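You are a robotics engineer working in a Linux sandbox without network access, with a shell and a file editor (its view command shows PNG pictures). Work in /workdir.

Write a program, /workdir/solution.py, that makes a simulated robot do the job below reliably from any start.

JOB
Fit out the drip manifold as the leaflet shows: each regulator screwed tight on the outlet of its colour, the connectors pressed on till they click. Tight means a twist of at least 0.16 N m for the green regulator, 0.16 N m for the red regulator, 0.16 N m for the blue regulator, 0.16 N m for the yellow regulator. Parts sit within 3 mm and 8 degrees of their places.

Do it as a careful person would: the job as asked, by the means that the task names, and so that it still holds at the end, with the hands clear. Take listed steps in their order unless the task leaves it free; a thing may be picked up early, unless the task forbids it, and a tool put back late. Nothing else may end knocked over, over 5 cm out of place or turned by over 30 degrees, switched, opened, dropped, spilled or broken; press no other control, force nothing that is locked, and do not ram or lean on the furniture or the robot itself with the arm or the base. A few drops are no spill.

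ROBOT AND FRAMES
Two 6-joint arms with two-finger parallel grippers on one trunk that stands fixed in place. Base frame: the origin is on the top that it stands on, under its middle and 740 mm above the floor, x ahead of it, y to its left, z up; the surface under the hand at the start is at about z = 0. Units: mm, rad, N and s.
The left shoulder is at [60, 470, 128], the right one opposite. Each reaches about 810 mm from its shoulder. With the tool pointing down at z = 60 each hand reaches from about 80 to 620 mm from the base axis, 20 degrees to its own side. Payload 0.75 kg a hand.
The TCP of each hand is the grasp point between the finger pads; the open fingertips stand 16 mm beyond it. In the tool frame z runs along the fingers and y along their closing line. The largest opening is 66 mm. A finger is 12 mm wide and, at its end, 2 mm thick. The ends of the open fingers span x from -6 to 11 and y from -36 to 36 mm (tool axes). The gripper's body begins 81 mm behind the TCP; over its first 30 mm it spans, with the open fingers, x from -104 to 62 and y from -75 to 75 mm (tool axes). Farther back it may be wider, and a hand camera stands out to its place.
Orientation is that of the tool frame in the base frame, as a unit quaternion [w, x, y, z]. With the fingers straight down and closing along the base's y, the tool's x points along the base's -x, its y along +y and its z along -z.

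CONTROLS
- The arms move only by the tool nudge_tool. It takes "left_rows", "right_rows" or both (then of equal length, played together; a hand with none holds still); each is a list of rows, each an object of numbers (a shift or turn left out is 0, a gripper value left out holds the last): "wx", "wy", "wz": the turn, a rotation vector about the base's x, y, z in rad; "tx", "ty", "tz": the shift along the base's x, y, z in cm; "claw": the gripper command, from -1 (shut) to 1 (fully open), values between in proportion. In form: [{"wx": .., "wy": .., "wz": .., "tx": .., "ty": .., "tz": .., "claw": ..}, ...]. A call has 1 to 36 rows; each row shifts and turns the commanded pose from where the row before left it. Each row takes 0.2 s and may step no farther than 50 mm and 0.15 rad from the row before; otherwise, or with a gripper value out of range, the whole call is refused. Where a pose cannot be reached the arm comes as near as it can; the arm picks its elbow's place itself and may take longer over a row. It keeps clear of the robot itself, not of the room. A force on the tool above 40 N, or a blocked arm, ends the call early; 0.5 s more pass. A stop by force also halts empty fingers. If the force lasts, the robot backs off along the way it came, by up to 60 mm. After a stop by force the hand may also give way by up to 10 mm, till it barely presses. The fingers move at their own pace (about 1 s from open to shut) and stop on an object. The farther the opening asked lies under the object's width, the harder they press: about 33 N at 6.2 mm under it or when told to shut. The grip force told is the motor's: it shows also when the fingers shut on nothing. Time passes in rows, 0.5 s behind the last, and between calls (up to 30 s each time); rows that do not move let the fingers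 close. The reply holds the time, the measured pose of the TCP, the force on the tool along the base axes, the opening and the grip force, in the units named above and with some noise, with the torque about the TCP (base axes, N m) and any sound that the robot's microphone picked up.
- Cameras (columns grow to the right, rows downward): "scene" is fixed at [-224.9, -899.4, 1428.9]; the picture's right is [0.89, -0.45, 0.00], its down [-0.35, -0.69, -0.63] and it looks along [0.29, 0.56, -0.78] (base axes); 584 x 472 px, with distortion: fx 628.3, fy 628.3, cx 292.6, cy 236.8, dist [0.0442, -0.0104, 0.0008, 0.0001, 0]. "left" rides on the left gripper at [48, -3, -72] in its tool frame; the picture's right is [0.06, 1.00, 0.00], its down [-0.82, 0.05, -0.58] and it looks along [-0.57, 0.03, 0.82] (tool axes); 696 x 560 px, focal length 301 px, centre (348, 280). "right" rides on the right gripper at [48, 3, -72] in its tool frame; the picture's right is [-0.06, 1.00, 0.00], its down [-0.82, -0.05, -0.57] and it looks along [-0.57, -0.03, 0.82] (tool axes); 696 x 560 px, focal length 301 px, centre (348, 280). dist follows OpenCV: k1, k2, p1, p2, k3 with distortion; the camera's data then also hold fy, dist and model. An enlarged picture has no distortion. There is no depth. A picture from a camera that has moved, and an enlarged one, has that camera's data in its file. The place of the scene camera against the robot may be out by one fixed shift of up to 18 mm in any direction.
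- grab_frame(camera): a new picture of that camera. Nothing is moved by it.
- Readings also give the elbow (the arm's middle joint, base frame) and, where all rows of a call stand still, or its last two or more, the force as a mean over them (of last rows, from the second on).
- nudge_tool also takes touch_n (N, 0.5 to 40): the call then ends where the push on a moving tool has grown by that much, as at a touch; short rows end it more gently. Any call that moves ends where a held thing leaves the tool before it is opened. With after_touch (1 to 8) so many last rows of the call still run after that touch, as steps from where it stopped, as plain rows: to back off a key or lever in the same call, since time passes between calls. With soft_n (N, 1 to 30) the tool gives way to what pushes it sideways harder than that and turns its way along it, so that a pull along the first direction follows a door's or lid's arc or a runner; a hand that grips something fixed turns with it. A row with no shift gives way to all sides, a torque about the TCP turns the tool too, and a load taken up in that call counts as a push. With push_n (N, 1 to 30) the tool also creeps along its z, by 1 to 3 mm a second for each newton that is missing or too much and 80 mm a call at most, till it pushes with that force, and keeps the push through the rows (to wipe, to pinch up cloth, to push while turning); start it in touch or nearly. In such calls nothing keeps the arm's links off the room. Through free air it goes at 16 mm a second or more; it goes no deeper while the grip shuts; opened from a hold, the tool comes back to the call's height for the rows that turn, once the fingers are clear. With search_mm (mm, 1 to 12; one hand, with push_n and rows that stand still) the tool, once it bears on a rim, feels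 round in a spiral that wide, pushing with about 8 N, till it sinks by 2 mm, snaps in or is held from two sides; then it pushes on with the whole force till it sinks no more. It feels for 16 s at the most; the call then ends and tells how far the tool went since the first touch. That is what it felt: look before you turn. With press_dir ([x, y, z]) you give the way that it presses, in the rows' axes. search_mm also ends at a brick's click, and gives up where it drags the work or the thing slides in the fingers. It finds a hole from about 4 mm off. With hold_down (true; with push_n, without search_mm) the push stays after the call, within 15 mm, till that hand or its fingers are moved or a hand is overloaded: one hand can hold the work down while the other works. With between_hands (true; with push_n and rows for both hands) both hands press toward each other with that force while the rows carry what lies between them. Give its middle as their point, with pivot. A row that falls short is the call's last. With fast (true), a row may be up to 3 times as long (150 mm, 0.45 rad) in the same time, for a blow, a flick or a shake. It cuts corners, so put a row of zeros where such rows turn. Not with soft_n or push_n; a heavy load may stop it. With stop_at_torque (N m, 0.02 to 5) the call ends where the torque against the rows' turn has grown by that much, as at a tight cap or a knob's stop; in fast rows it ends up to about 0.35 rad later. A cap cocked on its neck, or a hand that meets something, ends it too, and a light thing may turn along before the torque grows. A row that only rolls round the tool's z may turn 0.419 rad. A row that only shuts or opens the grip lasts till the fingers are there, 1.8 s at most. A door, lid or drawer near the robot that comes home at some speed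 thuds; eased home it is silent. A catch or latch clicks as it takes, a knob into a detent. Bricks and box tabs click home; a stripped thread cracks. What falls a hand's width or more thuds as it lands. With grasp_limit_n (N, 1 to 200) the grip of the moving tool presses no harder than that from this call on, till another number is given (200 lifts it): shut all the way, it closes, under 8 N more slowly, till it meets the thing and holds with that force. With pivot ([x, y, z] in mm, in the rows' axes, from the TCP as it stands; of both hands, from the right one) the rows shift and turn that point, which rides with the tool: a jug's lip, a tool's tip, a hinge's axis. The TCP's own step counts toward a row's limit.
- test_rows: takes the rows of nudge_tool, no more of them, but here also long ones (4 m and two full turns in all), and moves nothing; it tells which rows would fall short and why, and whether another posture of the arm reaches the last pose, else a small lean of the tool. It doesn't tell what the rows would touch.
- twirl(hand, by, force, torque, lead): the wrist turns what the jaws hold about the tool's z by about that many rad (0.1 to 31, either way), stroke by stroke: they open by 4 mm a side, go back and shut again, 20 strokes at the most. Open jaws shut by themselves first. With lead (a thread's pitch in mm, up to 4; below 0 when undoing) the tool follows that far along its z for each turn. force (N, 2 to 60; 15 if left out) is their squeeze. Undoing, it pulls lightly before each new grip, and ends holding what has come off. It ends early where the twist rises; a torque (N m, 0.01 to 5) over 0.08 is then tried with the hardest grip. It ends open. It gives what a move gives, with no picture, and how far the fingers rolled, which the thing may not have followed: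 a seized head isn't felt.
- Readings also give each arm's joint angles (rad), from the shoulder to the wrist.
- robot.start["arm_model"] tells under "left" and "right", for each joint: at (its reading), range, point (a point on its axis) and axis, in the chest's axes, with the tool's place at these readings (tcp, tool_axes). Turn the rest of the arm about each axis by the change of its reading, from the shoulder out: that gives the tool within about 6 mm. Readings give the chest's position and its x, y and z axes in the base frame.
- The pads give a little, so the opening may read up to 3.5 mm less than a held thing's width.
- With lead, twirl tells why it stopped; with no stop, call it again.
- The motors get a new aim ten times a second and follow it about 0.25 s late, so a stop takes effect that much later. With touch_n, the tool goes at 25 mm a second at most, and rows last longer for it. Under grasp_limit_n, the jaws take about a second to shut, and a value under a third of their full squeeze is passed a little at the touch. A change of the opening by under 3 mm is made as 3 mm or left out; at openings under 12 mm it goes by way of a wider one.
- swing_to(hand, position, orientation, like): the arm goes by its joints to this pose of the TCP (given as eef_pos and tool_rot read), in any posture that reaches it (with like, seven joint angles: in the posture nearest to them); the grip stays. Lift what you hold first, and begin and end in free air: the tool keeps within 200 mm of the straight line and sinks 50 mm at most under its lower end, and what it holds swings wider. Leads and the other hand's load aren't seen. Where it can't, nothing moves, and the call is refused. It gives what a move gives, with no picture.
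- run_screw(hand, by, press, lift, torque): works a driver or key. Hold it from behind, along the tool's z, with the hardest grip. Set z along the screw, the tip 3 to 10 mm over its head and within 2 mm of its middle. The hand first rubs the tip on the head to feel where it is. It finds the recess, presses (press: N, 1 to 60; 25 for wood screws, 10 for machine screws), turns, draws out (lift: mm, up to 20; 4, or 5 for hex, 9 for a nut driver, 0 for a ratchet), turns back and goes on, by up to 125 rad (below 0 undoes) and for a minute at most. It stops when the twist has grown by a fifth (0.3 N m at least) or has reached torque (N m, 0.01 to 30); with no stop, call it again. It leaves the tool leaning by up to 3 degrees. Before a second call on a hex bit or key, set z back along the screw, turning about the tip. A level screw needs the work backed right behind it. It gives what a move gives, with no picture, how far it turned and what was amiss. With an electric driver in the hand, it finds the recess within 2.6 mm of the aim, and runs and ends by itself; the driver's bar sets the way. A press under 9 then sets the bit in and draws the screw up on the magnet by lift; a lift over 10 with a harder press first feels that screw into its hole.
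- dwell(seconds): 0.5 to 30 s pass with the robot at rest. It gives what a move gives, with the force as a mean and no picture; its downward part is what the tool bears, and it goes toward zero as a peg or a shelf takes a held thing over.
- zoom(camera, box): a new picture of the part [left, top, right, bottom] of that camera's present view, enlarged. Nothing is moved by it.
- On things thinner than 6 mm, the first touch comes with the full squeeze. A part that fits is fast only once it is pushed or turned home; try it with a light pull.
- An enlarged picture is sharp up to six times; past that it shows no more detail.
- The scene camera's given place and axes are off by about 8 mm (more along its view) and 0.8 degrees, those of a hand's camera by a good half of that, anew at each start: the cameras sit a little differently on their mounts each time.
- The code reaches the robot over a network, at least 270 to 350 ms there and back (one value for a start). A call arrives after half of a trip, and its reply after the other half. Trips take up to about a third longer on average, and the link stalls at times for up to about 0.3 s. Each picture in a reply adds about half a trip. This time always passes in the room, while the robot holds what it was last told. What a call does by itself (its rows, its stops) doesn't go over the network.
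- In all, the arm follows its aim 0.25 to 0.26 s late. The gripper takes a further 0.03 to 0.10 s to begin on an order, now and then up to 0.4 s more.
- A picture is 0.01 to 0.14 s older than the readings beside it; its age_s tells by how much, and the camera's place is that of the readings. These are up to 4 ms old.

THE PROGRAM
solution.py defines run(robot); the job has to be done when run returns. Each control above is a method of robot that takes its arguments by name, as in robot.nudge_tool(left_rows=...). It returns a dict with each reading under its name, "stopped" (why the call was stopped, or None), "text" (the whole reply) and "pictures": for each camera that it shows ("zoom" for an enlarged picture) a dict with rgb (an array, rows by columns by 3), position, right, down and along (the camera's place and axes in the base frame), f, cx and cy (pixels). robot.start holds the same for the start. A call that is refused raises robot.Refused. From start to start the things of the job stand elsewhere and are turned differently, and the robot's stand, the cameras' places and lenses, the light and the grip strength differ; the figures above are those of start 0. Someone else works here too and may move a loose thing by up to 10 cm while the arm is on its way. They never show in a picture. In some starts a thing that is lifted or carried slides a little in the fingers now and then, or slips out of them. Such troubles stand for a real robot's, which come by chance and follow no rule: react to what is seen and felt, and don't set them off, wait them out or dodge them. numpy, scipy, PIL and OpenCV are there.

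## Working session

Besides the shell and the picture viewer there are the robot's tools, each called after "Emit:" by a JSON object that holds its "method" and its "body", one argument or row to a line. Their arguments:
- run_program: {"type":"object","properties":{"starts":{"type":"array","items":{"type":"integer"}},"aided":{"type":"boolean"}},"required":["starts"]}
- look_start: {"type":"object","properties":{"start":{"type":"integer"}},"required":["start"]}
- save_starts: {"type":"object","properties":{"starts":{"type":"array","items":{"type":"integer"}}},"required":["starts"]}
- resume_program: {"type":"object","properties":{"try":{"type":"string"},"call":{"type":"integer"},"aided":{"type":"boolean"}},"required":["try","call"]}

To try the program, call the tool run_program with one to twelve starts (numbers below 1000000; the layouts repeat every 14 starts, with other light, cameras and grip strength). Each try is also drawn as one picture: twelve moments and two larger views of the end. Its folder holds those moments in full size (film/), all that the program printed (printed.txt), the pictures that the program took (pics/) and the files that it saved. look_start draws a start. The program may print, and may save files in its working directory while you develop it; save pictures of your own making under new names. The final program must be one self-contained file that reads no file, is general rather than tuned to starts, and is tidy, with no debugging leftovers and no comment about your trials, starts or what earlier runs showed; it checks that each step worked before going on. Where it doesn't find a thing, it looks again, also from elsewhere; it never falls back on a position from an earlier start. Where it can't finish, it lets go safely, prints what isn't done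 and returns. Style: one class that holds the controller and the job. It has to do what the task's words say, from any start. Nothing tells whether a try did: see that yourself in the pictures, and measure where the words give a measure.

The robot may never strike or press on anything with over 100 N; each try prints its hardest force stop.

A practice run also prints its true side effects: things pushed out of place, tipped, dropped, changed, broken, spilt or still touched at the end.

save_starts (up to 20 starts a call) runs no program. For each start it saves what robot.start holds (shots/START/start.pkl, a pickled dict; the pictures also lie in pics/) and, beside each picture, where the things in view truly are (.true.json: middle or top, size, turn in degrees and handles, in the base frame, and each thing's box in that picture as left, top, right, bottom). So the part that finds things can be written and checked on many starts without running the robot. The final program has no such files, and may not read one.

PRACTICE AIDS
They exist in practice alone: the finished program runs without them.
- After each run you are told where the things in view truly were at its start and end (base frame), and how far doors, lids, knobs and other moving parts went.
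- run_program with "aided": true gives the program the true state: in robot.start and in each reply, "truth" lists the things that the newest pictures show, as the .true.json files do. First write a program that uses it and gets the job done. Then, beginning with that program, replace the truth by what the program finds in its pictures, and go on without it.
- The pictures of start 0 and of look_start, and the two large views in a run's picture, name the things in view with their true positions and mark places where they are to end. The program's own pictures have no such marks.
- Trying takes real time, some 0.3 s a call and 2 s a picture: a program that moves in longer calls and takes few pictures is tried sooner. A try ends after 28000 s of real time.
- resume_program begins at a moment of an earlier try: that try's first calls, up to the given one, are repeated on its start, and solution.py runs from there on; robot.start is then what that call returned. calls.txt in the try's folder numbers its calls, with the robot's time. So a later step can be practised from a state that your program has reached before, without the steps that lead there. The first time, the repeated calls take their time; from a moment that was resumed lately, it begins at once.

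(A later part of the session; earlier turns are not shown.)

```bash
cd /workdir; cat src/d_move.py
```

```text
    # ---- moving ----

    def nudge(self, hand, rows, **options):
        """Play rows, keeping track of the orientation told; tells why they stopped short, if so."""
        arm = self.arms[hand]
        try:
            self.now = self.robot.nudge_tool(**{hand + "_rows": rows}, **options)
        except self.robot.Refused as refusal:
            raise Mishap("a move was refused (%s)" % refusal) from refusal
        for step in rows:
            arm.told = turn([step.get(key, 0.0) for key in ("wx", "wy", "wz")]) @ arm.told
        if self.now["stopped"] or length(rotvec(arm.told @ self.reading(hand)[1].T)) > 0.2:
            arm.told = self.reading(hand)[1]
        heard = self.now.get("heard") or ""
        for part in self.parts:
            if part.outlet is None and "pop" in heard:
                part.clicked = False
            elif part is arm.held and "snap" in heard:
                part.clicked = True
        return self.now["stopped"]

    def play(self, hand, rows, **options):
        for first in range(0, len(rows), 36):
            if self.nudge(hand, rows[first:first + 36], **options):
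                raise Mishap(self.now["stopped"].split(";")[0])

    def posture(self, hand, origin, axes):
        """What the arm has to read for the tool truly to be at this pose, and how much that strains it."""
        model = self.arms[hand].model
        joints = self.reading(hand)[2]
        for _ in range(30):
            chain = forward(model, joints, self.chest)
            bend, shift, _ = self.bend(hand, chain)
            position, rot = (origin - shift) @ bend, bend.T @ axes
            error = np.r_[(position - chain.tcp) / 200, rotvec(rot @ chain.rot.T)]
            if length(error) < 2e-3:
                break
            rates = np.r_[np.cross(chain.axes, chain.tcp - chain.points).T / 200, chain.axes.T]
            step = np.linalg.solve(rates.T @ rates + 0.002 * np.eye(6), rates.T @ error)
            joints = joints + step * min(1, 0.5 / abs(step).max())
        joints[-1] = (joints[-1] + np.pi) % (2 * np.pi) - np.pi
        low, high = np.array(model["range"])[JOINTS].T
        low[3:5], high[3] = (-1.7, 0.4), 1.7      # a straight wrist would swing the forearm round
        overturned = np.maximum(np.maximum(low - joints, joints - high) + 0.2, 0).sum()
        stretch = length(position - WRIST * rot[:, 2] - self.chest - model["point"][1])
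        return Record(position=position, rot=rot, joints=joints, stretch=stretch,
                      strain=max(stretch - STRETCH, 0) + 100 * (overturned + length(error)))

    def glide(self, hand, poses, pace=30.0, opening=None):
        """Move the tool through these true poses, by so many mm a row."""
        position, rot, _ = self.reading(hand)
        rows = []
        for pose in poses:
            goal = self.posture(hand, *pose)
            shift, spin = goal.position - position, rotvec(goal.rot @ rot.T)
            count = int(max(length(shift) / pace, length(spin) / 0.14)) + 1
            rows += [row(shift / count, spin / count)] * count
            position, rot = goal.position, goal.rot
        if opening is not None:
            rows[0] = dict(rows[0], claw=claw(opening))
        self.play(hand, rows)

    def rolled(self, hand):
        """The reading of the wrist's last joint, counted about the tool's z."""
        _, rot, joints = self.reading(hand)
        return joints[-1] * np.sign(forward(self.arms[hand].model, joints, self.chest).axes[-1] @ rot[:, 2])

    def roll_rows(self, hand, angle, step=0.145, lead=0.0):
        """Rows that turn the wrist's last joint alone, and follow a thread of this pitch."""
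        count, axis = int(abs(angle) / step) + 1, self.arms[hand].told[:, 2]
        return [row(axis * angle / count * lead / (2 * np.pi), axis * angle / count)] * count

    def set_opening(self, hand, opening, **options):
        return self.nudge(hand, [{"claw": claw(opening)}], **options)

    def open_fingers(self, hand, opening):
        """Open the fingers, again if a stop has halted them."""
        for _ in range(3):
            if not self.set_opening(hand, opening) and self.gap(hand) > opening - 6:
                return
        raise Mishap("the fingers don't open")

    def push(self, hand, force):
        """Press straight down with this force; the tool backs off if it presses harder."""
        self.play(hand, [{"tz": 0.0}] * 8, push_n=force, press_dir=(-UP).tolist())

    def miss(self, hand, point, goal):
        """From a point that rides on the tool to its goal."""
        tool = self.tool(hand)
        return goal - tool.origin - tool.axes @ point

    def bears(self, hand):
        """Whether the tool bore on something as it last sank."""
        pushes = self.arms[hand].pushes
        return self.now[hand + "_contact_force"][2] > np.median(pushes[-40:]) + TOUCH

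    def sink(self, hand, point, goal, axes, step):
        """Bring a point on the tool straight over its goal and a step down.

        It never goes up, for the joints have play and the tool would jump.
        """
        above = -self.miss(hand, point, goal)[2]
        step = np.clip(step, 0, max(above + 0.5, 0))
        self.glide(hand, [(goal + UP * (above - step) - axes @ point, axes)], max(3, step / 3))
        self.arms[hand].pushes.append(self.now[hand + "_contact_force"][2])

    def approach(self, hand, point, goal, axes, share):
        self.sink(hand, point, goal, axes, share * (-self.miss(hand, point, goal)[2] - 1))

    def close_in(self, hand, point, goal, axes, aside):
        """Sink toward the goal till the point is just over it, and no farther off than aside."""
        for _ in range(8):
            miss = self.miss(hand, point, goal)
            if length(miss[:2]) < aside and miss[2] > -8 or self.bears(hand):
                return
            self.approach(hand, point, goal, axes, 0.4)

    def lower(self, hand, point, goal, axes, step=5.0):
        """Sink the point to its goal, or till the tool bears on something; tells how far it is short."""
        for _ in range(16):
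            if self.miss(hand, point, goal)[2] > -0.7 or self.bears(hand):
                break
            self.sink(hand, point, goal, axes, step)
        return -self.miss(hand, point, goal)[2]

    def rise(self, hand, height):
        """Go straight up till the TCP is at about this height, drawing in where the arm is too short."""
        tool = self.tool(hand)
        for extra in (10, 3):
            if self.tool(hand).origin[2] < height - 6:
                goal = np.r_[tool.origin[:2], height + extra]
                midway = (self.tool(hand).origin + goal) / 2
                self.glide(hand, [(self.within_reach(hand, place, tool.axes), tool.axes)
                                  for place in (midway, goal)], 15)

    def within_reach(self, hand, place, axes):
        """The place, or else the nearest one at its height that the arm reaches."""
        inward = self.chest + self.arms[hand].model["point"][1] - place
        excess = self.posture(hand, place, axes).stretch - STRETCH - 10
        return place + unit(inward * [1, 1, 0]) * 1.1 * max(excess, 0)

    def obstacles(self, but=None):
        """Upright cylinders (x, y, radius, top) round all that stands on the table."""
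        cylinders = [(*self.chest[:2], POLE, 70.0)]
        cylinders += [(*(self.chest + arm.model["point"][1])[:2], ARM_FOOT, 25.0) for arm in self.arms.values()]
        for solid in self.solids():
            if solid.thing is not but:
                tilt = length(solid.axes[:2, 2])
                for height in np.linspace(0, solid.shape.height, 2 + int(4 * tilt)):
                    centre = solid.origin + solid.axes[:, 2] * height
                    cylinders.append((*centre[:2], solid.shape.radius, centre[2] + solid.shape.radius * tilt))
        if self.manifold.known:
            frame = self.pose(self.manifold)
            for y in np.linspace(-170, 170, 18):
                for x, radius, top in ((0, 24, 62), (-45, 17, 19), (30, 17, 19)):
                    centre = frame.origin + frame.axes @ [x, y, top]
                    cylinders.append((*centre[:2], radius, centre[2]))
        return np.array(cylinders)

    def clearance(self, origin, axes, opening, but=None):
        """How far the gripper would stay from everything, there and on its way down to there."""
        fingers = [(x, side * (opening / 2 + 2 + 0.46 * up), TIP - up) for side in (1, -1)
                   for up in (0, 10, 20, 35, 50, 70) for x in (-2 - 0.37 * up, 3, 9 + 0.19 * up)]
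        body = origin + GRIPPER_BODY @ axes.T
        points = np.r_[origin + np.array(fingers) @ axes.T, body]
        cylinders = np.r_[self.obstacles(but), [(*self.chest[:2], 40.0, 1000.0)]]
        aside = np.linalg.norm(points[:, None, :2] - cylinders[:, :2], axis=2) - cylinders[:, 2]
        return min(np.maximum(aside, points[:, 2:] - cylinders[:, 3]).min(), body[:, 2].min() - BOARD + 4,
                   self.pose(self.manifold).origin[0] + BEYOND - body[:, 0].max())

    def easiest(self, options, but=None):
        """Of these ways to bring a point on the tool to a goal, the one with most room and least strain."""
        best = None
        for option in sorted(options, key=lambda option: option.cost):
            if best and best.merit >= 20 - option.cost:
                break
            origin = option.goal - option.axes @ option.point
            option.room = min(self.clearance(origin, option.axes, option.opening, but), 20)
            option.merit = option.room - option.cost
            if best is None or option.merit > best.merit:
                strain = max(self.posture(option.hand, origin + up * UP, option.axes).strain for up in (0, 40))
                option.room, option.merit = option.room - strain, option.merit - strain
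                best = option if best is None or option.merit > best.merit else best
        return best

    def overhang(self, hand):
        """How far the fingers, or what they hold, reach from the TCP."""
        held = self.arms[hand].held
        return max(TIP, length(self.tool(hand).origin - self.pose(held).origin) if held else 0)

    def travel(self, hand, origin, axes, opening=None):
        """Go up, across above all that is in the way, and down to this pose."""
        here, arm = self.tool(hand), self.arms[hand]
        cylinders, way = self.obstacles(), origin[:2] - here.origin[:2]
        along = np.clip((cylinders[:, :2] - here.origin[:2]) @ way / max(way @ way, 1), 0, 1)
        aside = np.linalg.norm(here.origin[:2] + along[:, None] * way - cylinders[:, :2], axis=1) - cylinders[:, 2]
        breadth = 45 if max(here.axes[2, 2], axes[2, 2]) < -0.95 else 140
        top = max(BOARD + SHAPES["regulator"].height, (cylinders[:, 3] - 1.5 * np.maximum(aside - breadth, 0)).max())
        height = top + self.overhang(hand) + 22
        self.rise(hand, height)
        poses = [(self.within_reach(hand, np.r_[origin[:2], max(origin[2], height)], axes), axes)]
        joints = np.array([self.reading(hand)[2], self.posture(hand, *poses[0]).joints])
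        if abs(joints[1] - joints[0]).max() > 1.8:
            midway = (self.tool(hand).origin + poses[0][0]) / 2
            poses.insert(0, (midway, forward(arm.model, joints.mean(0), self.chest).rot))
        self.glide(hand, poses, 30 if arm.held else 45, opening)
        if length(poses[-1][0] - origin) > 3:
            self.glide(hand, [(origin, axes)], 15)

    def park(self, hand):
        place = np.array([230.0, 380.0 * HANDS[hand], 220.0])
        if length(self.tool(hand).origin - place) > 60:
            self.travel(hand, place, downward(0))

    def go_and_look(self, hand, x, y, z, yaw):
        """Take the hand to a viewpoint, given for the left one and mirrored for the right."""
        self.park(OTHER[hand])
        self.travel(hand, np.array([x, y * HANDS[hand], z], float), downward(yaw * HANDS[hand]), 66)
        return self.picture(hand)

    def survey(self):
        """Calibrate both arms on the manifold, and find the parts."""
        sightings = []
        for hand in HANDS:
            calibrated, found = False, 0
            for viewpoint in MANIFOLD_VIEWS:
                view = self.go_and_look(hand, *viewpoint)
                calibrated = calibrated or self.calibrate_mount(view)
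                marks = self.find_marks(view)
                if marks and (not sightings or marks.colours == sightings[0].colours):
                    sightings.append(marks)
                    found += 1
                if found >= 3 and calibrated:
                    break
            if not (found and calibrated):
                raise Unfinished("the %s hand's camera doesn't find the manifold" % hand)
        self.fit_marks(sightings)
        for marks in sightings:
            self.track(marks.view)
        for hand in reversed(HANDS):
            for viewpoint in TABLE_VIEWS:
                self.take_stock(self.go_and_look(hand, *viewpoint))
        return True

    def find_manifold(self):
        """Find the manifold anew by its labels, with an empty hand."""
        hand = min(HANDS, key=lambda hand: bool(self.arms[hand].held))
        for viewpoint in MANIFOLD_VIEWS:
            view = self.go_and_look(hand, *viewpoint)
            for labels in self.find_labels(view):
                if labels.colours == self.outlet_colours:
                    self.put(self.manifold, labels.origin, labels.axes, [5, 5, 0.01, 1e-4, 1e-4, 0.03])
            self.take_stock(view)
            if not self.manifold_lost:
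                return
        raise Unfinished("the manifold isn't to be found")

    def inspect_outlet(self, hand, part, index):
        """Look for a part on an outlet, at any height from home to barely on."""
        kind, view = KINDS[part.kind], self.close_up(hand, part)
        poses = [(self.outlet(index) + height * UP, EYE) for height in np.linspace(kind.seat, kind.mouth, 5)]
        return self.fit_from(view, part, poses, [1, 1, 2, 0.06, 0.06, 0.001], 0.2) and self.is_evident(view, part)

    def search_outlet(self, hand, part, index):
        """See whether a missing part has fallen onto an outlet."""
        kind = KINDS[part.kind]
        self.put(part, self.outlet(index) + kind.rest * UP, EYE, [1, 1, 2, 0.06, 0.06, 0.001])
        seen = self.inspect_outlet(hand, part, index)
        aside, above, _ = self.offset(part, index)
        part.known = seen and aside < 5 and above > -4 and self.note_find(part)

    def search(self, part):
        """Look for a missing part where it was last, and then farther and farther from there."""
        part.searches += 1
        last = self.pose(part).origin
        index = min(range(len(OUTLETS)), key=lambda index: length(self.outlet(index) - last))
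        over_outlet = length((self.outlet(index) - last)[:2]) < 50 and self.is_next(part, index)
        spots = [last[:2] - [30, 0]] + sorted(SEARCH_SPOTS, key=lambda spot: length(spot - last[:2]))
        for number, (x, y) in enumerate(spots):
            hand = "left" if y > 0 else "right"
            view = self.go_and_look(hand, np.clip(x, 140, 410), np.clip(abs(y), 110, 400), 230, 0)
            if over_outlet and number < 3:
                self.search_outlet(hand, part, index)
            self.take_stock(view)
            if part.known:
                return
        part.finds.clear()
```

```bash
cd /workdir; sed -n 1,260p src/e_job.py
```

```text
    # ---- taking a part ----

    def stands(self, part):
        return self.pose(part).axes[2, 2] > 0.85

    def overreach(self, hand, part, index):
        """Above 0 where an outlet is too far for this hand, and nearer to the other."""
        kind = KINDS[part.kind]
        wrist = self.outlet(index) + (kind.mouth + kind.tips + TIP + WRIST + 25) * UP - self.chest
        own, other = (length(wrist - self.arms[side].model["point"][1]) for side in (hand, OTHER[hand]))
        return own - max(STRETCH, other)

    def standing_grips(self, part):
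        """The ways to grip a standing part, each with its cost: best along its axis."""
        kind, pose = KINDS[part.kind], self.pose(part)
        axis = pose.axes[:, 2]
        for (lean, cost), yaw in product(((0, 0), (0.35, 18), (-0.35, 18), (0.6, 21), (-0.6, 21)), YAWS):
            yield Record(point=np.array([kind.offset, 0, TIP - 4]), width=kind.width, opening=kind.width + 22,
                         goal=pose.origin + (kind.tips + 4) * axis + 2 * abs(lean) * UP, cost=cost + 3 * abs(yaw),
                         axes=between(UP, axis) @ downward(yaw) @ turn(lean * EYE[1]))

    def lying_grips(self, part):
        """The ways to grip a lying part, each with its cost: best round its body, leaning toward its top."""
        kind, pose, radius = KINDS[part.kind], self.pose(part), part.shape.radius
        axis = pose.axes[:, 2]
        holds = (max(kind.tips, 7), kind.width, 0, 22, 0), (*kind.hold, 16, 12)
        for hold, yaw, lean, sway in product(holds, (0, np.pi), (LEAN, 0.3, 0, -0.4), (0, 0.3, -0.3, 0.6, -0.6)):
            height, width, across, spare, cost = hold
            depth = min(radius / 2, (radius - 2.5 - ((width + spare) / 2 + 2) * np.sin(abs(sway))) / np.cos(sway))
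            cost += 15 * abs(sway) + (0 if lean == LEAN and yaw + across == 0 else 15 + 8 * abs(lean) + yaw / 3)
            axes = downward(np.arctan2(axis[1], axis[0]) + across + yaw) @ turn(lean * EYE[1])
            if depth > 2:
                yield Record(point=np.array([3.0, 0, TIP - depth]), width=width, opening=width + spare,
                             goal=pose.origin + height * axis, cost=cost, axes=turn(sway * unit(np.cross(UP, axes[:, 1]))) @ axes)

    def grips(self, hand, part):
        grips = self.standing_grips(part) if self.stands(part) else self.lying_grips(part)
        return [Record(hand=hand, **vars(grip)) for grip in grips]

    def best_grip(self, part, index):
        """The easiest grip on a part, by the nearer hand unless only the other reaches the outlet."""
        options = []
        for hand, side in HANDS.items():
            extra = 6 * (self.overreach(hand, part, index) > 0) - side * self.outlet(index)[1] / 100
            for option in self.grips(hand, part):
                option.cost += extra
                options.append(option)
        return self.easiest(options, but=part)

    def same_grip(self, grip, part):
        """That grip, on the part as it is now believed to be."""
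        return min(self.grips(grip.hand, part),
                   key=lambda option: length(option.axes - grip.axes) + abs(option.width - grip.width))

    def foremost(self, part, index):
        """The part itself or, where it is hemmed in, a neighbour that is easier to take away."""
        grip = self.best_grip(part, index)
        if grip.room > 5 and grip.cost < 25:
            return part
        crowd = [other for other in self.parts if other.known and other.outlet is None and other.picks < 2
                 and length(self.middle(other) - self.middle(part)) < 90]
        return max([part] + crowd, key=lambda other: self.best_grip(other, index).merit)

    def level_with(self, part, grip):
        """The goal of a grip, raised till the fingertips are level with the top of the part."""
        pose = self.pose(part)
        top = pose.origin[2] + max(0, part.shape.height * pose.axes[2, 2]) + part.shape.radius * length(pose.axes[:2, 2])
        return grip.goal + UP * (top - (grip.goal + grip.axes @ (TIP * UP - grip.point))[2])

    def make_out(self, hand, part):
        """Fit a loose part in a close-up; one that lies is tried anew, either way round."""
        pose = self.pose(part)
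        poses = [(pose.origin, pose.axes)] + ([] if self.stands(part) else [self.reversed_pose(part)])
        if not self.inspect(hand, part, poses, [3, 3, 3, 0.12, 0.12, 0.1], 0.2 if self.stands(part) else 0.03):
            part.known = False
            raise Mishap("the %s isn't where it was" % part.kind)

    def hover(self, part, index):
        """Bring a hand over a part till a look from there bears out the grip chosen; gives that."""
        for _ in range(3):
            grip = self.best_grip(part, index)
            if grip.room < -8:
                raise Mishap("the hands can't get at the %s" % part.kind)
            self.park(OTHER[grip.hand])
            origin = self.level_with(part, grip) + 32 * UP - grip.axes @ grip.point
            self.travel(grip.hand, origin, grip.axes, grip.opening)
            self.doubt(part, [2, 2, 0, 0, 0, 0])
            self.take_stock(self.picture(grip.hand))
            if part.match < GOOD_MATCH or not self.stands(part):
                self.make_out(grip.hand, part)
            same = self.same_grip(grip, part)
            room = self.clearance(same.goal - same.axes @ same.point, same.axes, same.opening, part)
            if length(same.goal - grip.goal) < 15 and length(same.axes - grip.axes) < 0.4 and room > min(8, grip.room - 3):
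                return same
        raise Mishap("the %s doesn't stay put" % part.kind)

    def pick(self, part, index):
        """Come down round a part and grip it."""
        part.picks += 1
        grip = self.hover(part, index)
        hand = grip.hand
        self.approach(hand, grip.point, self.level_with(part, grip), grip.axes, 0.55)
        self.doubt(part, [0.5, 0.5, 0, 0, 0, 0])
        self.make_out(hand, part)
        grip, before = self.same_grip(grip, part), grip
        if length(grip.axes - before.axes) > 0.4:
            raise Mishap("the %s lies otherwise than it seemed" % part.kind)
        level = self.level_with(part, grip)
        self.close_in(hand, grip.point, level, grip.axes, 3)
        if level[2] > grip.goal[2] + 15:
            self.lower(hand, grip.point, grip.goal + 10 * UP, grip.axes, 12)
        self.close_in(hand, grip.point, grip.goal, grip.axes, 1.0)
        if self.lower(hand, grip.point, grip.goal, grip.axes) > 3:
            raise Mishap("the fingers don't get down to the %s" % part.kind)
        self.grasp(part, grip)

    def shut(self, hand, width, squeeze):
        """Shut the fingers; tells whether they stop at about this width."""
        for _ in range(3):
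            self.set_opening(hand, 0, grasp_limit_n=squeeze)
            if self.gap(hand) < width + 4:
                break
        return 0.6 * width < self.gap(hand) < width + 4

    def grasp(self, part, grip):
        arm, pose = self.arms[grip.hand], self.pose(part)
        if not self.shut(grip.hand, grip.width, KINDS[part.kind].squeeze):
            part.known = False
            raise Mishap("the fingers don't hold the %s" % part.kind)
        tool = self.tool(grip.hand)
        centred = pose.origin - tool.axes[:, 1] * ((grip.goal - tool.origin) @ tool.axes[:, 1])
        part.hand, part.clicked, part.finds, arm.held, arm.tries = grip.hand, False, [], part, 0
        self.put(part, centred, pose.axes, [1, 0.7, 1, 0.02, 0.03, 0.001])

    # ---- carrying it ----

    def check_hold(self, hand, doubt):
        """See how the held part sits in the fingers now: it may have slid or tipped."""
        part, tool = self.arms[hand].held, self.tool(hand)
        if self.gap(hand) < 6:
            raise Mishap("the %s has left the fingers" % part.kind)
        pose, pads = self.pose(part), tool.origin + 0.8 * TIP * tool.axes[:, 2]
        tips = [turn(angle * tool.axes[:, 1]) for angle in (0, 0.15, -0.15, 0.3, -0.3, 0.5, -0.5)]
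        poses = [(pads + tip @ (pose.origin - pads) - slide * UP, tip @ pose.axes)
                 for tip in tips for slide in (-5, 0, 4, 8, 13)]
        self.doubt(part, doubt * np.array([0.7, 0.2, 0.7, 0.005, 0.02, 0]))
        self.inspect(hand, part, poses, [2, 0.7, 2, 0.03, 0.07, 0.001])

    def carried(self, hand, axes, way):
        """The held part's foot in the tool's frame, and the nearest orientation that points it this way.

        A collar needn't be quite upright where that takes a great lean: it falls flat by itself.
        """
        part = self.arms[hand].held
        lean = rotvec(between(axes @ self.tool(hand).axes.T @ self.pose(part).axes[:, 2], way))
        if part.kind == "collar" and way is UP and length(lean) > 0.45:
            lean = 0.45 * unit(lean)
        return self.state[part.slot][:3].copy(), turn(lean) @ axes

    def slant(self, hand):
        """The angle between the held part's axis and the tool's."""
        return np.arccos(np.clip(-self.tool(hand).axes[:, 2] @ self.pose(self.arms[hand].held).axes[:, 2], -1, 1))

    def line_up(self, hand, goal, base, way, aside):
        """Bring the held part's foot just over the goal, which each look may correct."""
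        gap = self.gap(hand)
        point, axes = self.carried(hand, base, way)
        self.travel(hand, goal() + 32 * UP - axes @ point, axes)
        for doubt, share in ((1.5, 0.5), (0.5, 0)):
            slant = self.slant(hand)
            self.check_hold(hand, doubt)
            if abs(self.slant(hand) - slant) > 0.2 or self.gap(hand) < 0.65 * gap:
                raise Mishap("the %s has slid in the fingers" % self.arms[hand].held.kind)
            point, axes = self.carried(hand, base, way)
            if share:
                self.approach(hand, point, goal(), axes, share)
        self.close_in(hand, point, goal(), axes, aside)
        return point, axes

    def release(self, hand):
        """Count the held part as being left where it is."""
        part = self.arms[hand].held
        pose = self.pose(part)
        part.hand = self.arms[hand].held = None
        self.put(part, pose.origin, pose.axes, [1, 1, 1.5, 0.03, 0.03, 0.001])

    def withdraw(self, hand, part):
        """Open the fingers and lift them off the part."""
        self.open_fingers(hand, KINDS[part.kind].width + 24)
        self.rise(hand, self.middle(part, 1)[2] + part.shape.radius * (not self.stands(part)) + TIP + 15)

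    def set_down(self, hand, wanted=True):
        """Stand the held part on the table: where both hands reach it if it is wanted, or else aside.

        One that is held crosswise is laid down, so that it can be taken with a lean.
        """
        arm, side = self.arms[hand], HANDS[hand]
        part = arm.held
        upright = self.slant(hand) < np.pi / 2 - LEAN + 0.2
        way, height = (UP, 0.0) if upright else (-side * EYE[1], part.shape.radius)
        across = (0, 30, -30, 60, -60, 130, 200) if upright and wanted else (230, 290, 170, 110)
        options = []
        for yaw in YAWS:
            point, axes = self.carried(hand, downward(yaw), way)
            options += [Record(hand=hand, point=point, axes=axes, base=downward(yaw), cost=3 * abs(yaw) + number,
                               goal=np.array([self.pose(self.manifold).origin[0] - 138, side * y, height]),
                               opening=KINDS[part.kind].width + 24)
                        for number, y in enumerate(np.roll(across, -arm.tries))]
        spot = self.easiest(options)
        arm.tries += 1
        self.park(OTHER[hand])
        point, axes = self.line_up(hand, lambda: spot.goal, spot.base, way, 4)
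        if self.lower(hand, point, spot.goal - UP, axes, 4) > 11:
            raise Mishap("the %s doesn't get down to the table" % part.kind)
        self.release(hand)
        self.put(part, np.r_[self.pose(part).origin[:2], height], between(UP, way),
                 [1.5, 1.5, 0.5, 0.001, 0.001, 0.001] if upright else [4, 2, 1, 0.04, 0.04, 0.1])
        self.withdraw(hand, part)
        self.make_out(hand, part)

    # ---- fitting it ----

    def offset(self, part, index):
        """How far a part is beside an outlet's axis and above its seat there, and its tilt."""
        pose = self.pose(part)
        offset = pose.origin - self.outlet(index)
        return length(offset[:2]), offset[2] - KINDS[part.kind].seat, np.arccos(min(1, pose.axes[2, 2]))

    def is_on(self, part, index, leeway):
        aside, above, tilt = self.offset(part, index)
        return aside < 3.5 and -4 < above < leeway and tilt < 0.17

    def is_next(self, part, index):
        """Whether this outlet is ready for the part."""
        fitted = sum(other.outlet == index for other in self.parts)
        colour = KINDS[part.kind].colour or self.outlet_colours[index]
        return part.outlet is None and fitted == list(KINDS).index(part.kind) and part.colour == colour

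    def settle(self, part, index):
        """Count a part as fitted; from now on it rides on the manifold."""
        part.outlet = index
        self.put(part, self.outlet(index) + KINDS[part.kind].seat * UP, EYE, [0.6, 0.6, 0.7, 0.015, 0.015, 0.001])

    def require_manifold(self):
        if self.manifold_lost:
            raise Mishap("the manifold isn't where it was")

    def centre_on(self, hand, part):
        """Set the open fingers square round a part that stands on an outlet."""
        kind, tool = KINDS[part.kind], self.tool(hand)
        point, axes = np.array([0, 0, TIP + kind.tips]), between(tool.axes[:, 2], -UP) @ tool.axes
        foot = self.pose(part).origin
        for _ in range(4):
            miss = self.miss(hand, point, foot)
            if abs(miss[2]) > 4:
                self.glide(hand, [(foot - axes @ point, axes)], 4)
            elif length(miss[:2]) > 1.2 or length(self.tool(hand).axes[:2, 2]) > 0.025:
                self.sink(hand, point, foot, axes, 0)
```

```bash
cd /workdir; sed -n 260,455p src/e_job.py; cat src/z_dev.py src/exp.py src/full.py
```

```text
    def stroke(self, hand, part, way):
        """Turn a regulator on (way 1) or off (-1) as far as the wrist goes; tells whether it got tight."""
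        self.open_fingers(hand, KINDS[part.kind].width + 14)
        self.play(hand, self.roll_rows(hand, -way * STROKE - self.rolled(hand)))
        self.doubt(self.manifold, [1, 1, 0, 0, 0, 0.004])
        self.doubt(part, [1, 1, 1.5, 0.01, 0.01, 0])
        self.inspect(hand, part)
        self.require_manifold()
        self.centre_on(hand, part)
        if not self.shut(hand, KINDS[part.kind].width, 10 if way > 0 else 200):
            raise Mishap("the fingers don't hold the regulator")
        if way < 0:
            self.play(hand, self.roll_rows(hand, -2 * STROKE, lead=PITCH))
        elif self.nudge(hand, self.roll_rows(hand, 2 * STROKE - 0.4, lead=PITCH), stop_at_torque=SNUG):
            self.set_opening(hand, 0, grasp_limit_n=200)
            rows = self.roll_rows(hand, min(1.0, STROKE - self.rolled(hand)), 0.03, PITCH)
            return "torque" in (self.nudge(hand, rows, stop_at_torque=TIGHT) or "")
        return False

    def screw(self, hand, part, index):
        """Screw on a regulator that stands on its thread; one that jams too high is backed off."""
        turned = 0
        for _ in range(18):
            turned += 1
            if self.stroke(hand, part, 1):
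                self.open_fingers(hand, KINDS[part.kind].width + 14)
                self.doubt(self.manifold, [1, 1, 0, 0, 0, 0.004])
                self.inspect_outlet(hand, part, index)
                self.require_manifold()
                if self.is_on(part, index, KINDS[part.kind].leeway):
                    return True
                for _ in range(min(turned, 6)):
                    self.stroke(hand, part, -1)
                turned = 0
        return False

    def press(self, hand):
        """Push the held connector home; tells whether it has clicked."""
        part = self.arms[hand].held
        for force in (26, 30, 30):
            if not part.clicked:
                self.push(hand, force)
        self.push(hand, 2)
        return part.clicked

    def fasten(self, hand, index):
        """Make fast the held part, which is on an outlet, let go and see that it sits."""
        part = self.arms[hand].held
        if part.kind == "connector" and not self.press(hand):
            raise Mishap("the connector doesn't click")
        if part.kind == "regulator":
            self.nudge(hand, [{"tz": -0.2}] * 4, touch_n=3)
        self.release(hand)
        fast = part.kind != "regulator" or self.screw(hand, part, index)
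        self.withdraw(hand, part)
        self.doubt(self.manifold, [0.7, 0.7, 0, 0, 0, 0.003])
        seen = self.inspect_outlet(hand, part, index)
        self.log('RESULT', part.kind, index, np.array(self.offset(part, index)) * [1, 1, 57.3], '%.2f' % part.match, fast)
        sits = seen and self.is_on(part, index, KINDS[part.kind].leeway)
        if not (fast and sits and (part.clicked or part.kind != "connector")):
            part.known = seen
            raise Mishap("the %s doesn't sit on its outlet" % part.kind)
        self.settle(part, index)

    def mount(self, hand, index):
        """Put the held part on an outlet."""
        kind = KINDS[self.arms[hand].held.kind]
        self.arms[hand].tries += 1
        self.park(OTHER[hand])
        point, axes = self.line_up(hand, lambda: self.outlet(index) + kind.mouth * UP, downward(0), UP, 0.8)
        self.require_manifold()
        short = self.lower(hand, point, self.outlet(index) + kind.rest * UP, axes)
        self.log('lowered', short, self.miss(hand, point, self.outlet(index)))
        if kind.rest + short > kind.entered:
            raise Mishap("the %s doesn't go onto its outlet" % self.arms[hand].held.kind)
        self.fasten(hand, index)

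    # ---- the job ----

    def choose(self, index):
        """The next part for this outlet: one in a hand, or else the nearest; the missing are sought first."""
        if not any(arm.held for arm in self.arms.values()):
            for part in self.parts:
                if not part.known and part.searches < 3:
                    self.search(part)
                if part.known:
                    part.searches = 0
        parts = [part for part in self.parts if part.known and self.is_next(part, index)]
        if not parts:
            raise Mishap("the part for it isn't to be found")
        return min(parts, key=lambda part: (not part.hand, part.picks > 6,
                                            length(self.pose(part).origin - self.outlet(index))))

    def can_mount(self, part, index):
        """Whether a part is held squarely round its body, by a hand that reaches the outlet."""
        return (self.overreach(part.hand, part, index) <= 0 and self.arms[part.hand].tries < 2
                and self.slant(part.hand) < 0.25 and self.gap(part.hand) > 0.6 * KINDS[part.kind].width)

    def advance(self, part, index):
        """Take a part one step nearer to sitting on its outlet."""
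        kind = KINDS[part.kind]
        if part.hand:
            if self.can_mount(part, index):
                self.mount(part.hand, index)
            else:
                self.set_down(part.hand)
        elif (part.clicked or part.kind in ("strainer", "collar")) and self.is_on(part, index, kind.leeway):
            self.settle(part, index)
        elif part.kind in ("regulator", "connector") and self.is_on(part, index, kind.rest - kind.seat + 4):
            self.pick(part, index)
            self.fasten(part.hand, index)
        else:
            self.pick(self.foremost(part, index), index)

    def recover(self):
        """After a mishap: see whether a held part is still held, and get the hands clear."""
        self.now = self.robot.dwell(seconds=1.5)
        for hand, arm in self.arms.items():
            part = arm.held
            if part and (self.gap(hand) < 6 or part.clicked):
                self.release(hand)
                part.known = part.clicked
            for _ in range(2):
                with suppress(Mishap):
                    if not arm.held:
                        self.set_opening(hand, max(self.gap(hand), 50))
                    self.rise(hand, 200)

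    def persist(self, step, *arguments, tries=3):
        """Repeat a step till it tells that it is done, recovering from each mishap."""
        reason = "it takes too many tries"
        for _ in range(tries):
            self.save('step_%d' % self.robot.n)
            try:
                if step(*arguments):
                    return
            except Mishap as mishap:
                reason = str(mishap)
                self.log('MISHAP', mishap)
                self.save('mishap_%d' % self.robot.n)
                self.recover()
        raise Unfinished(reason)

    def fit_next(self, index):
        """One step toward the next part being on this outlet; tells whether it now is."""
        if self.manifold_lost:
            self.find_manifold()
        for hand, arm in self.arms.items():
            if arm.held and not self.is_next(arm.held, index):
                self.set_down(hand, wanted=False)
        part = self.choose(index)
        self.advance(part, index)
        return part.outlet is not None

    def clear(self, hand):
        """Set down what a hand still holds, and take it away from the work."""
        if self.arms[hand].held:
            self.set_down(hand, wanted=False)
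        self.park(hand)
        return True

    def clear_hands(self):
        for hand in sorted(HANDS, key=lambda hand: not self.arms[hand].held):
            try:
                self.persist(self.clear, hand)
            except Unfinished as reason:
                print("Not done: clearing the %s hand: %s." % (hand, reason))
                self.let_go(hand)

    def let_go(self, hand):
        """The last resort: lower a held part till it bears on something, and open the fingers."""
        if self.arms[hand].held:
            with suppress(Mishap):
                self.nudge(hand, [{"tz": -1.0}] * 30, touch_n=TOUCH)
                self.release(hand)
                self.set_opening(hand, 66)
                self.rise(hand, 200)

    def work(self):
        """Do the leaflet's steps in their order, each on all outlets, the inner ones first."""
        try:
            self.persist(self.survey)
        except Unfinished as reason:
            print("Nothing is done: %s." % reason)
            return
        outlets = sorted(range(len(OUTLETS)), key=lambda index: abs(self.outlet(index)[1] - self.chest[1]))
        for kind in KINDS:
            for index in list(outlets):
                try:
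                    self.persist(self.fit_next, index, tries=24)
                except Unfinished as reason:
                    print("Not done: the %s outlet, from its %s on: %s." % (self.outlet_colours[index], kind, reason))
                    outlets.remove(index)
                    self.clear_hands()
        self.clear_hands()


# ======== development harness ========
import os, pickle, time, sys
np.set_printoptions(precision=2, suppress=True, linewidth=170)
cv2.setNumThreads(1)


LOG = open('log.txt', 'a')


class Tap:
    def __init__(self, robot):
        self._r = robot; self.start = robot.start; self.Refused = robot.Refused; self.n = 0
        self._f = open('tape.pkl', 'wb'); self._dump('start', {}, robot.start)

    def _dump(self, name, kw, reply):
        slim = dict(reply) if isinstance(reply, dict) else reply
        if isinstance(slim, dict) and 'pictures' in slim:
            slim['pictures'] = {k: {**v, 'rgb': cv2.imencode('.png', v['rgb'], [cv2.IMWRITE_PNG_COMPRESSION, 1])[1]} for k, v in slim['pictures'].items()}
        pickle.dump((name, kw, slim), self._f); self._f.flush()

    def __getattr__(self, name):
        def call(**kw):
            self.n += 1
            try:
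                reply = getattr(self._r, name)(**kw)
            except self.Refused as e:
                self._dump(name, kw, str(e)); print('REFUSED', self.n, name, e); raise
            self._dump(name, kw, reply)
            return reply
        return call


class Dev(ManifoldFitter):
    OVERLAY = True
    def __init__(self, robot):
        pickle.dump(robot.start, open('start.pk', 'wb')); super().__init__(Tap(robot))

    def log(self, *a):
        print('[%d %.0f]' % (self.robot.n, self.now['t']), *a, file=LOG, flush=True)

    def fit(self, view, things):
        t = time.process_time(); contours = super().fit(view, things); t = time.process_time() - t
        if len(things) == 1 and things[0] is not self.manifold:
            self.log('   try', things[0].kind, things[0].colour, '%.2f' % things[0].match, self.pose(things[0]).origin)
        else:
            self.log('  fit', view.hand, ' '.join('%s%.2f' % (c.thing.kind[:3] if c.thing else 'fin', c.match) for c in contours), 'cpu %.2f' % t)
        if self.OVERLAY:
            cam = self.camera(view); im = view.__dict__.setdefault('drawn', view.rgb.copy())
            for c in contours:
                for u in self.edge_term(cam, c).pixels[::2]:
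                    cv2.circle(im, tuple(np.round(u * 16).astype(int)), 12, (0, 255, 255) if c.match > GOOD_MATCH else (255, 0, 255), -1, cv2.LINE_AA, 4)
            os.makedirs('ov', exist_ok=True); cv2.imwrite('ov/%04d.jpg' % self.robot.n, im[..., ::-1])
        return contours

    def save(self, name):
        pickle.dump((self.robot.n, {k: v for k, v in vars(self).items() if k != 'robot'}), open(name + '.ck', 'wb'))
        self.log('checkpoint', name)

    @classmethod
    def resume(cls, robot, path):
        self = cls.__new__(cls); n, d, start = (*pickle.load(open(path, 'rb')), None)[:3]; vars(self).update(d)
        if 'left_eef_pos' in robot.start: self.now = robot.start
        self.robot = Tap(robot); self.robot.n = n; open('first.txt', 'w').write(str(n))
        self.robot.start = pickle.load(open(os.path.dirname(path) + '/start.pk', 'rb')); pickle.dump(self.robot.start, open('start.pk', 'wb'))
        for p in self.parts: p.shape = SHAPES[p.kind]; vars(p).setdefault('finds', []); vars(p).setdefault('picks', 0)
        vars(self).setdefault('manifold_lost', False); self.outlet_colours = tuple(self.outlet_colours)
        for p in self.robot.start['pictures'].values():
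            if p['rgb'].ndim < 3: p['rgb'] = cv2.imdecode(p['rgb'], 1)
        return self

    def glide(self, hand, poses, pace=30.0, opening=None):
        a = poses[-1][0] - self.tool(hand).origin
        try:
            super().glide(hand, poses, pace, opening)
        finally:
            tool = self.tool(hand)
            self.log('    glide', hand[0], a, '->', poses[-1][0] - tool.origin, rotvec(poses[-1][1] @ tool.axes.T) * 57.3, 'F', self.now[hand + '_contact_force'], self.now['stopped'] or '')

    def nudge(self, hand, rows, **kw):
        before = self.reading(hand); tool = self.tool(hand); rolled = self.rolled(hand)
        stop = super().nudge(hand, rows, **kw)
        extra = {k: v for k, v in self.now.items() if v and not k.startswith(('left', 'right', 'chest', 'text', 'pictures', 'stop')) and k != 't'}
        if extra or stop: self.log('  NOTE', extra, (stop or '')[:90])
        if kw.keys() & {'stop_at_torque', 'push_n', 'touch_n'} or (len(rows) > 3 and abs(rows[0].get('wz', 0)) > 0.02 and not rows[0].get('tx')):
            now = self.tool(hand)
            self.log('    nudge', hand[0], kw, 'roll %.2f>%.2f' % (rolled, self.rolled(hand)), 'moved', now.origin - tool.origin, 'tilt', now.axes[:2, 2] * 57.3,
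                     'F', self.now[hand + '_contact_force'], 'T', self.now[hand + '_ft_torque'][2], 'gap', self.gap(hand))
        return stop

    def set_opening(self, hand, opening, **kw):
        z = self.tool(hand).origin; stop = super().set_opening(hand, opening, **kw)
        self.log('    grip', hand[0], opening, '->', self.gap(hand), self.now[hand + '_finger_force'], self.tool(hand).origin - z)
        return stop

    def check_hold(self, hand, doubt):
        p = self.arms[hand].held
        try:
            super().check_hold(hand, doubt)
        finally:
            self.log('  hold', self.state[p.slot][:3], (self.tool(hand).axes.T @ self.pose(p).axes)[:2, 2] * 57.3, 'gap', self.gap(hand), '%.2f' % p.match)

    def is_evident(self, view, part):
        e = super().is_evident(view, part); self.log('  evident', e); return e

    def best_grip(self, part, index):
        t = time.process_time(); g = super().best_grip(part, index)
        self.log('  best grip', g.hand, 'x', g.axes[:, 0], 'y', g.axes[:, 1], g.width, 'room %.1f cost %.1f cpu %.2f' % (g.room, g.cost, time.process_time() - t))
        return g

    def pick(self, part, index):
        self.log('PICK', part.kind, part.colour, self.pose(part).origin, self.pose(part).axes[:, 2], 'for', index)
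        super().pick(part, index)
        self.log('  picked', part.hand, self.state[part.slot][:3], (self.tool(part.hand).axes.T @ self.pose(part).axes)[:2, 2] * 57.3)

    def mount(self, hand, index):
        self.log('MOUNT', hand, index, self.outlet(index))
        super().mount(hand, index)

    def set_down(self, hand, wanted=True):
        self.log('SET DOWN', hand, 'slant %.2f' % self.slant(hand), wanted)
        super().set_down(hand, wanted)

    def search(self, part):
        self.log('SEARCH', part.kind, part.colour, self.pose(part).origin)
        super().search(part)
        self.log('  searched', part.known, self.pose(part).origin, self.pose(part).axes[:, 2])

    def centre_on(self, hand, part):
        index = min(range(4), key=lambda i: length(self.outlet(i) - self.pose(part).origin))
        self.log('  stroke', np.array(self.offset(part, index)) * [1, 1, 57.3], '%.2f' % part.match, 'miss', self.miss(hand, np.array([0, 0, TIP + 31]), self.pose(part).origin), self.tool(hand).axes[:2, 2] * 57.3)
        super().centre_on(hand, part)

    def report(self):
        for h in HANDS: print(h, self.state[self.arms[h].slot] * np.r_[[57.3] * 8, [1] * 6, [57.3] * 3, 1, 1, 1, [57.3] * 3])
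        M = self.pose(self.manifold); print('manifold', M.origin, rotvec(M.axes), self.outlet_colours)
        for p in self.parts: print(p.kind, p.colour, p.known, (self.pose(p).origin - M.origin) @ M.axes + [280, 0, 9], '%.1f' % np.degrees(np.arccos(min(1, self.pose(p).axes[2, 2]))))

    def nearest(self, kind, place, colour=None):
        return min((p for p in self.parts if p.kind == kind and p.known and p.outlet is None and colour in (None, p.colour)), key=lambda p: length(self.pose(p).origin - place))


class Dropper(Dev):
    chance = 0.0; drop_in = None
    def grasp(self, part, grip):
        super().grasp(part, grip)
        self.drop_in = None
        if not getattr(part, 'dropped', 0) and self.rng.random() < self.chance:
            self.drop_in = int(self.rng.integers(3, 22))

    def fasten(self, hand, index):
        self.drop_in = None
        super().fasten(hand, index)

    def play(self, hand, rows, **options):
        part = self.arms[hand].held
        if part and self.drop_in is not None and not options:
            if len(rows) > self.drop_in:
                k, self.drop_in, part.dropped = self.drop_in, None, 1
                rows = [dict(r) for r in rows[:k + 2]]; rows[k]['claw'] = claw(self.gap(hand) + 8)
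                super().play(hand, rows + [{'tz': 0.0}] * 3)
                self.log('DROPPED', part.kind, self.pose(part).origin)
                self.set_opening(hand, 0)
                raise Mishap('dropped')
            self.drop_in -= len(rows)
        super().play(hand, rows, **options)


def run(robot):
    start = int(os.getcwd().split('start')[-1])
    f = Dropper(robot); f.rng = np.random.default_rng(start)
    f.chance = 0.5
    try:
        f.work()
    finally:
        print('fitted', sum(p.outlet is not None for p in f.parts))


def run(robot):
    f = Dev(robot)
    try:
        f.work()
    finally:
        print('fitted', sum(p.outlet is not None for p in f.parts))
```

```bash
cd /workdir; cat dev/off.py; cat dev/mm.py; cat dev/lg.sh; cat dev/t20.py; cat dev/t19.py; ls runs | tail -20
```

```text
"""Offline access: load the controller's code and replay pictures from a tape."""
import pickle, os, sys
sys.path.insert(0, '/workdir/dev')
os.makedirs('/tmp/off', exist_ok=True); os.chdir('/tmp/off')
exec(''.join(open('/workdir/%s/' % os.environ.get('SRC', 'src') + f).read() for f in ('a_head.py', 'b_geom.py', 'c_est.py', 'd_move.py', 'e_job.py', 'z_dev.py')))
from mont import mont
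def tape(d, upto=10**9):
    d = d if d.startswith('/') else '/workdir/runs/' + d
    n = int(open(d + '/first.txt').read()) if os.path.exists(d + '/first.txt') else 0
    f = open(d + '/tape.pkl', 'rb'); out = {}
    while n <= upto:
        try: out[n] = pickle.load(f)
        except EOFError: break
        n += 1
    return out
def decoded(r):
    r = dict(r); r['pictures'] = {k: {**v, 'rgb': cv2.imdecode(v['rgb'], 1) if v['rgb'].ndim < 3 else v['rgb']} for k, v in r.get('pictures', {}).items()}
    return r
class Fake:
    def __init__(self, start): self.start = start; self.n = 0; self.reply = None
    def grab_frame(self, **k): return self.reply
    zoom = grab_frame
class Off(Dev):
    OVERLAY = False
    def __init__(self, start): ManifoldFitter.__init__(self, Fake(start))
    def log(self, *a):
        if getattr(self, 'verbose', 0): print(*a)
    def view(self, T, n):
        name, kw, r = T[n]
        self.now = next(T[k][2] for k in range(n, -1, -1) if k in T and isinstance(T[k][2], dict) and 'left_eef_pos' in T[k][2])
        self.robot.reply = decoded(r); self.robot.n = n
        return self.picture(kw['camera'], None if name == 'grab_frame' else np.array([280., 0, 60]))
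    def draw(self, view, contours, im=None):
        cam = self.camera(view); im = view.rgb.copy() if im is None else im
        for c in contours:
            for u in self.edge_term(cam, c).pixels:
                cv2.circle(im, tuple(np.round(u * 16).astype(int)), 10, (0, 255, 255) if getattr(c, 'match', 1) > GOOD_MATCH else (255, 0, 255), -1, cv2.LINE_AA, 4)
        return im
def load(run, name):
    import glob
    path = glob.glob('/workdir/runs/%s/%s.ck' % (run, name))[0]
    f = Off.__new__(Off); n, d = pickle.load(open(path, 'rb'))[:2]; vars(f).update(d)
    f.robot = Fake(pickle.load(open(os.path.dirname(path) + '/start.pk', 'rb'))); f.robot.n = n
    for p in f.parts: p.shape = SHAPES[p.kind]
    return f
def pics(T, hand=None):
    return [n for n, (name, kw, r) in T.items() if name in ('grab_frame', 'zoom') and hand in (None, kw['camera'])]
def before(run, n):
    import glob
    names = [os.path.basename(g)[:-3] for g in glob.glob('/workdir/runs/%s/*.ck' % run)]
    name = max((x for x in names if int(x.split('_')[-1]) <= n), key=lambda x: int(x.split('_')[-1]))
    f = load(run, name)
    if run.startswith('011'):
        for p in f.parts:
            if p.outlet is not None:
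                i, p.outlet = p.outlet, None; P = f.pose(p); p.outlet = i; f.put(p, P.origin, P.axes, [.6, .6, .7, .015, .015, .001])
    return f
_load = load
def load(run, name):
    f = _load(run, name)
    for p in f.parts + [f.manifold]:
        for k, v in dict(shown=0.0, searches=0, clicked=False, finds=[], picks=0).items(): vars(p).setdefault(k, v)
    for h, a in f.arms.items():
        vars(a).setdefault('told', f.reading(h)[1]); vars(a).setdefault('tries', 0); vars(a).setdefault('pushes', [0.0])
    return f
_load2 = load
def load(run, name):
    f = _load2(run, name); vars(f).setdefault('manifold_lost', False); f.outlet_colours = tuple(f.outlet_colours)
    return f
import sys,cv2,glob,os,pickle
sys.path.insert(0,'/workdir/dev')
from mont import mont
# usage: mm.py rundir cols width n1 n2 ...   (n -> overlay, pN -> plain picture from the tape; nearest at or before n)
d=sys.argv[1]; cols=int(sys.argv[2]); w=int(sys.argv[3]); ims=[]; names=[]
if os.path.exists('/workdir/pics/a.png'): os.remove('/workdir/pics/a.png')
ov=sorted(int(os.path.basename(g)[:-4]) for g in glob.glob(d+'/ov/*.jpg'))
plain={}
if any(a[0]=='p' for a in sys.argv[4:]):
    first=int(open(d+'/first.txt').read()) if os.path.exists(d+'/first.txt') else 0
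    f=open(d+'/tape.pkl','rb'); n=first
    while True:
        try: name,kw,r=pickle.load(f)
        except EOFError: break
        if isinstance(r,dict) and r.get('pictures'): plain[n]=list(r['pictures'].values())[0]['rgb']
        n+=1
for a in sys.argv[4:]:
    if a[0]=='p': n=max(k for k in plain if k<=int(a[1:])); ims.append(cv2.imdecode(plain[n],1)); names.append('p%d'%n)
    else: n=max(k for k in ov if k<=int(a)); ims.append(cv2.imread(d+'/ov/%04d.jpg'%n)[...,::-1]); names.append(str(n))
mont(ims,cols,'/workdir/pics/a.png',w,names)
#!/bin/bash
# usage: lg.sh run from to
awk -v a=$2 -v b=$3 '{n=substr($1,2)+0; if ($1 ~ /^\[/ && n>=a && n<=b) print}' /workdir/runs/$1/log.txt | grep -v -E "checkpoint|NOTE [a-z_]* \{'stops so far': '[^']*'\}$" | sed -e 's/  */ /g; s/\[ /[/g; s/ \]/]/g; s/ cpu [0-9.]*//' | cut -c1-${4:-170}
exec(open('/workdir/dev/off.py').read())
import collections
def v_old(image, scale):
    xx, xy, yy = edge_tensor(image, scale)
    maps = np.stack([np.sqrt(np.clip(c * c * xx + 2 * c * s * xy + s * s * yy, 0, 0.005)) for c, s, _ in circle(16)[:8].tolist()])
    return maps - maps.mean(0)
def mk(cap, soft=False):
    def v(image, scale):
        xx, xy, yy = edge_tensor(image, scale)
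        w = cap / (xx + yy + cap) if soft else cap / np.maximum(xx + yy, cap)
        maps = np.stack([np.sqrt(np.maximum(w * (c * c * xx + 2 * c * s * xy + s * s * yy), 0)) for c, s, _ in circle(16)[:8].tolist()])
        return maps - maps.mean(0)
    return v
variants = dict(old=v_old, c5=mk(0.005), c20=mk(0.02), s10=mk(0.01, True))
rng = np.random.default_rng(0); stats = collections.defaultdict(lambda: collections.Counter()); fh = open('/tmp/samples_%s.pkl' % sys.argv[1], 'rb'); k = 0; t0 = time.time()
while time.time() - t0 < 520:
    try: n, d, view, i, png = pickle.load(fh)
    except EOFError: break
    k += 1
    if k % int(sys.argv[2]): continue
    f = Off.__new__(Off); vars(f).update(d); f.robot = Fake(None); part = f.parts[i]
    view.rgb = cv2.imdecode(png, 1); view.image = opponent_colours(view.rgb)
    good = f.pose(part); mid = f.middle(part); px = project(f.camera(view), mid)[0]; per = view.f / project(f.camera(view), mid)[1]
    before = f.state, f.cov, part.axes
    where = 'held' if part.hand else 'outlet' if mid[2] > 65 else 'table%d' % round(1 / view.scale)
    sd = 2.5 if where in ('held', 'outlet') else 6
    offs = rng.normal(0, sd, (2, 3)) * [1, 1, where in ('held', 'outlet')]
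    for name, fn in variants.items():
        view.maps = fn(view.image, view.scale)
        for off in offs:
            f.state, f.cov, part.axes = before
            f.put(part, good.origin + off, good.axes, [sd, sd, sd if off[2] else 0.1, .01, .01, .001]); f.fit(view, [part])
            ok = part.match > 0.5 and length(project(f.camera(view), f.middle(part))[0] - px) / per < 1.0
            stats[part.kind, where][name] += ok
    stats[part.kind, where]['n'] += 2
for key in sorted(stats): print(key, dict(stats[key]))
print(sum(stats.values(), collections.Counter()), k)
"""Replay a run from its tape with the code that made it, and keep samples of good fits."""
exec(open('/workdir/dev/off.py').read())
import copy
exec(open('/workdir/%s/exp.py' % os.environ['SRC']).read())
run = sys.argv[1]; T = tape(run)
class Replay:
    class Refused(Exception): pass
    def __init__(self): self.start = decoded(T[0][2]); self.n = 0
    def __getattr__(self, name):
        def call(**kw):
            self.n += 1
            assert T[self.n][0] == name, (self.n, name, T[self.n][0])
            return decoded(T[self.n][2]) if name in ('zoom', 'grab_frame') else T[self.n][2]
        return call
out = open('/tmp/samples_%s.pkl' % run, 'wb')
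class R(Dropper):
    OVERLAY = False
    def __init__(self): ManifoldFitter.__init__(self, Replay())
    def log(self, *a): pass
    def save(self, name): pass
    def fit_from(self, view, part, *a):
        ok = super().fit_from(view, part, *a)
        if ok and part.match > 0.62:
            d = {k: v for k, v in vars(self).items() if k not in ('robot', 'now')}
            d['now'] = {k: v for k, v in self.now.items() if k != 'pictures'}
            v = Record(**{**vars(view), 'maps': None, 'masks': None, 'image': None, 'rgb': None})
            pickle.dump((self.robot.n, d, v, [p is part for p in self.parts].index(True), cv2.imencode('.png', view.rgb)[1]), out); out.flush()
        return ok
f = R(); f.rng = np.random.default_rng(int(run.split('start')[-1])); f.chance = 0.55
try: f.work()
finally: print(run, f.robot.n, len(T))
014_start24
014_start25
014_start26
014_start27
014_start28
014_start30
015_start15
015_start17
015_start18
015_start19
015_start21
015_start22
015_start24
015_start25
016_start31
016_start32
016_start33
016_start34
016_start35
016_start36
```

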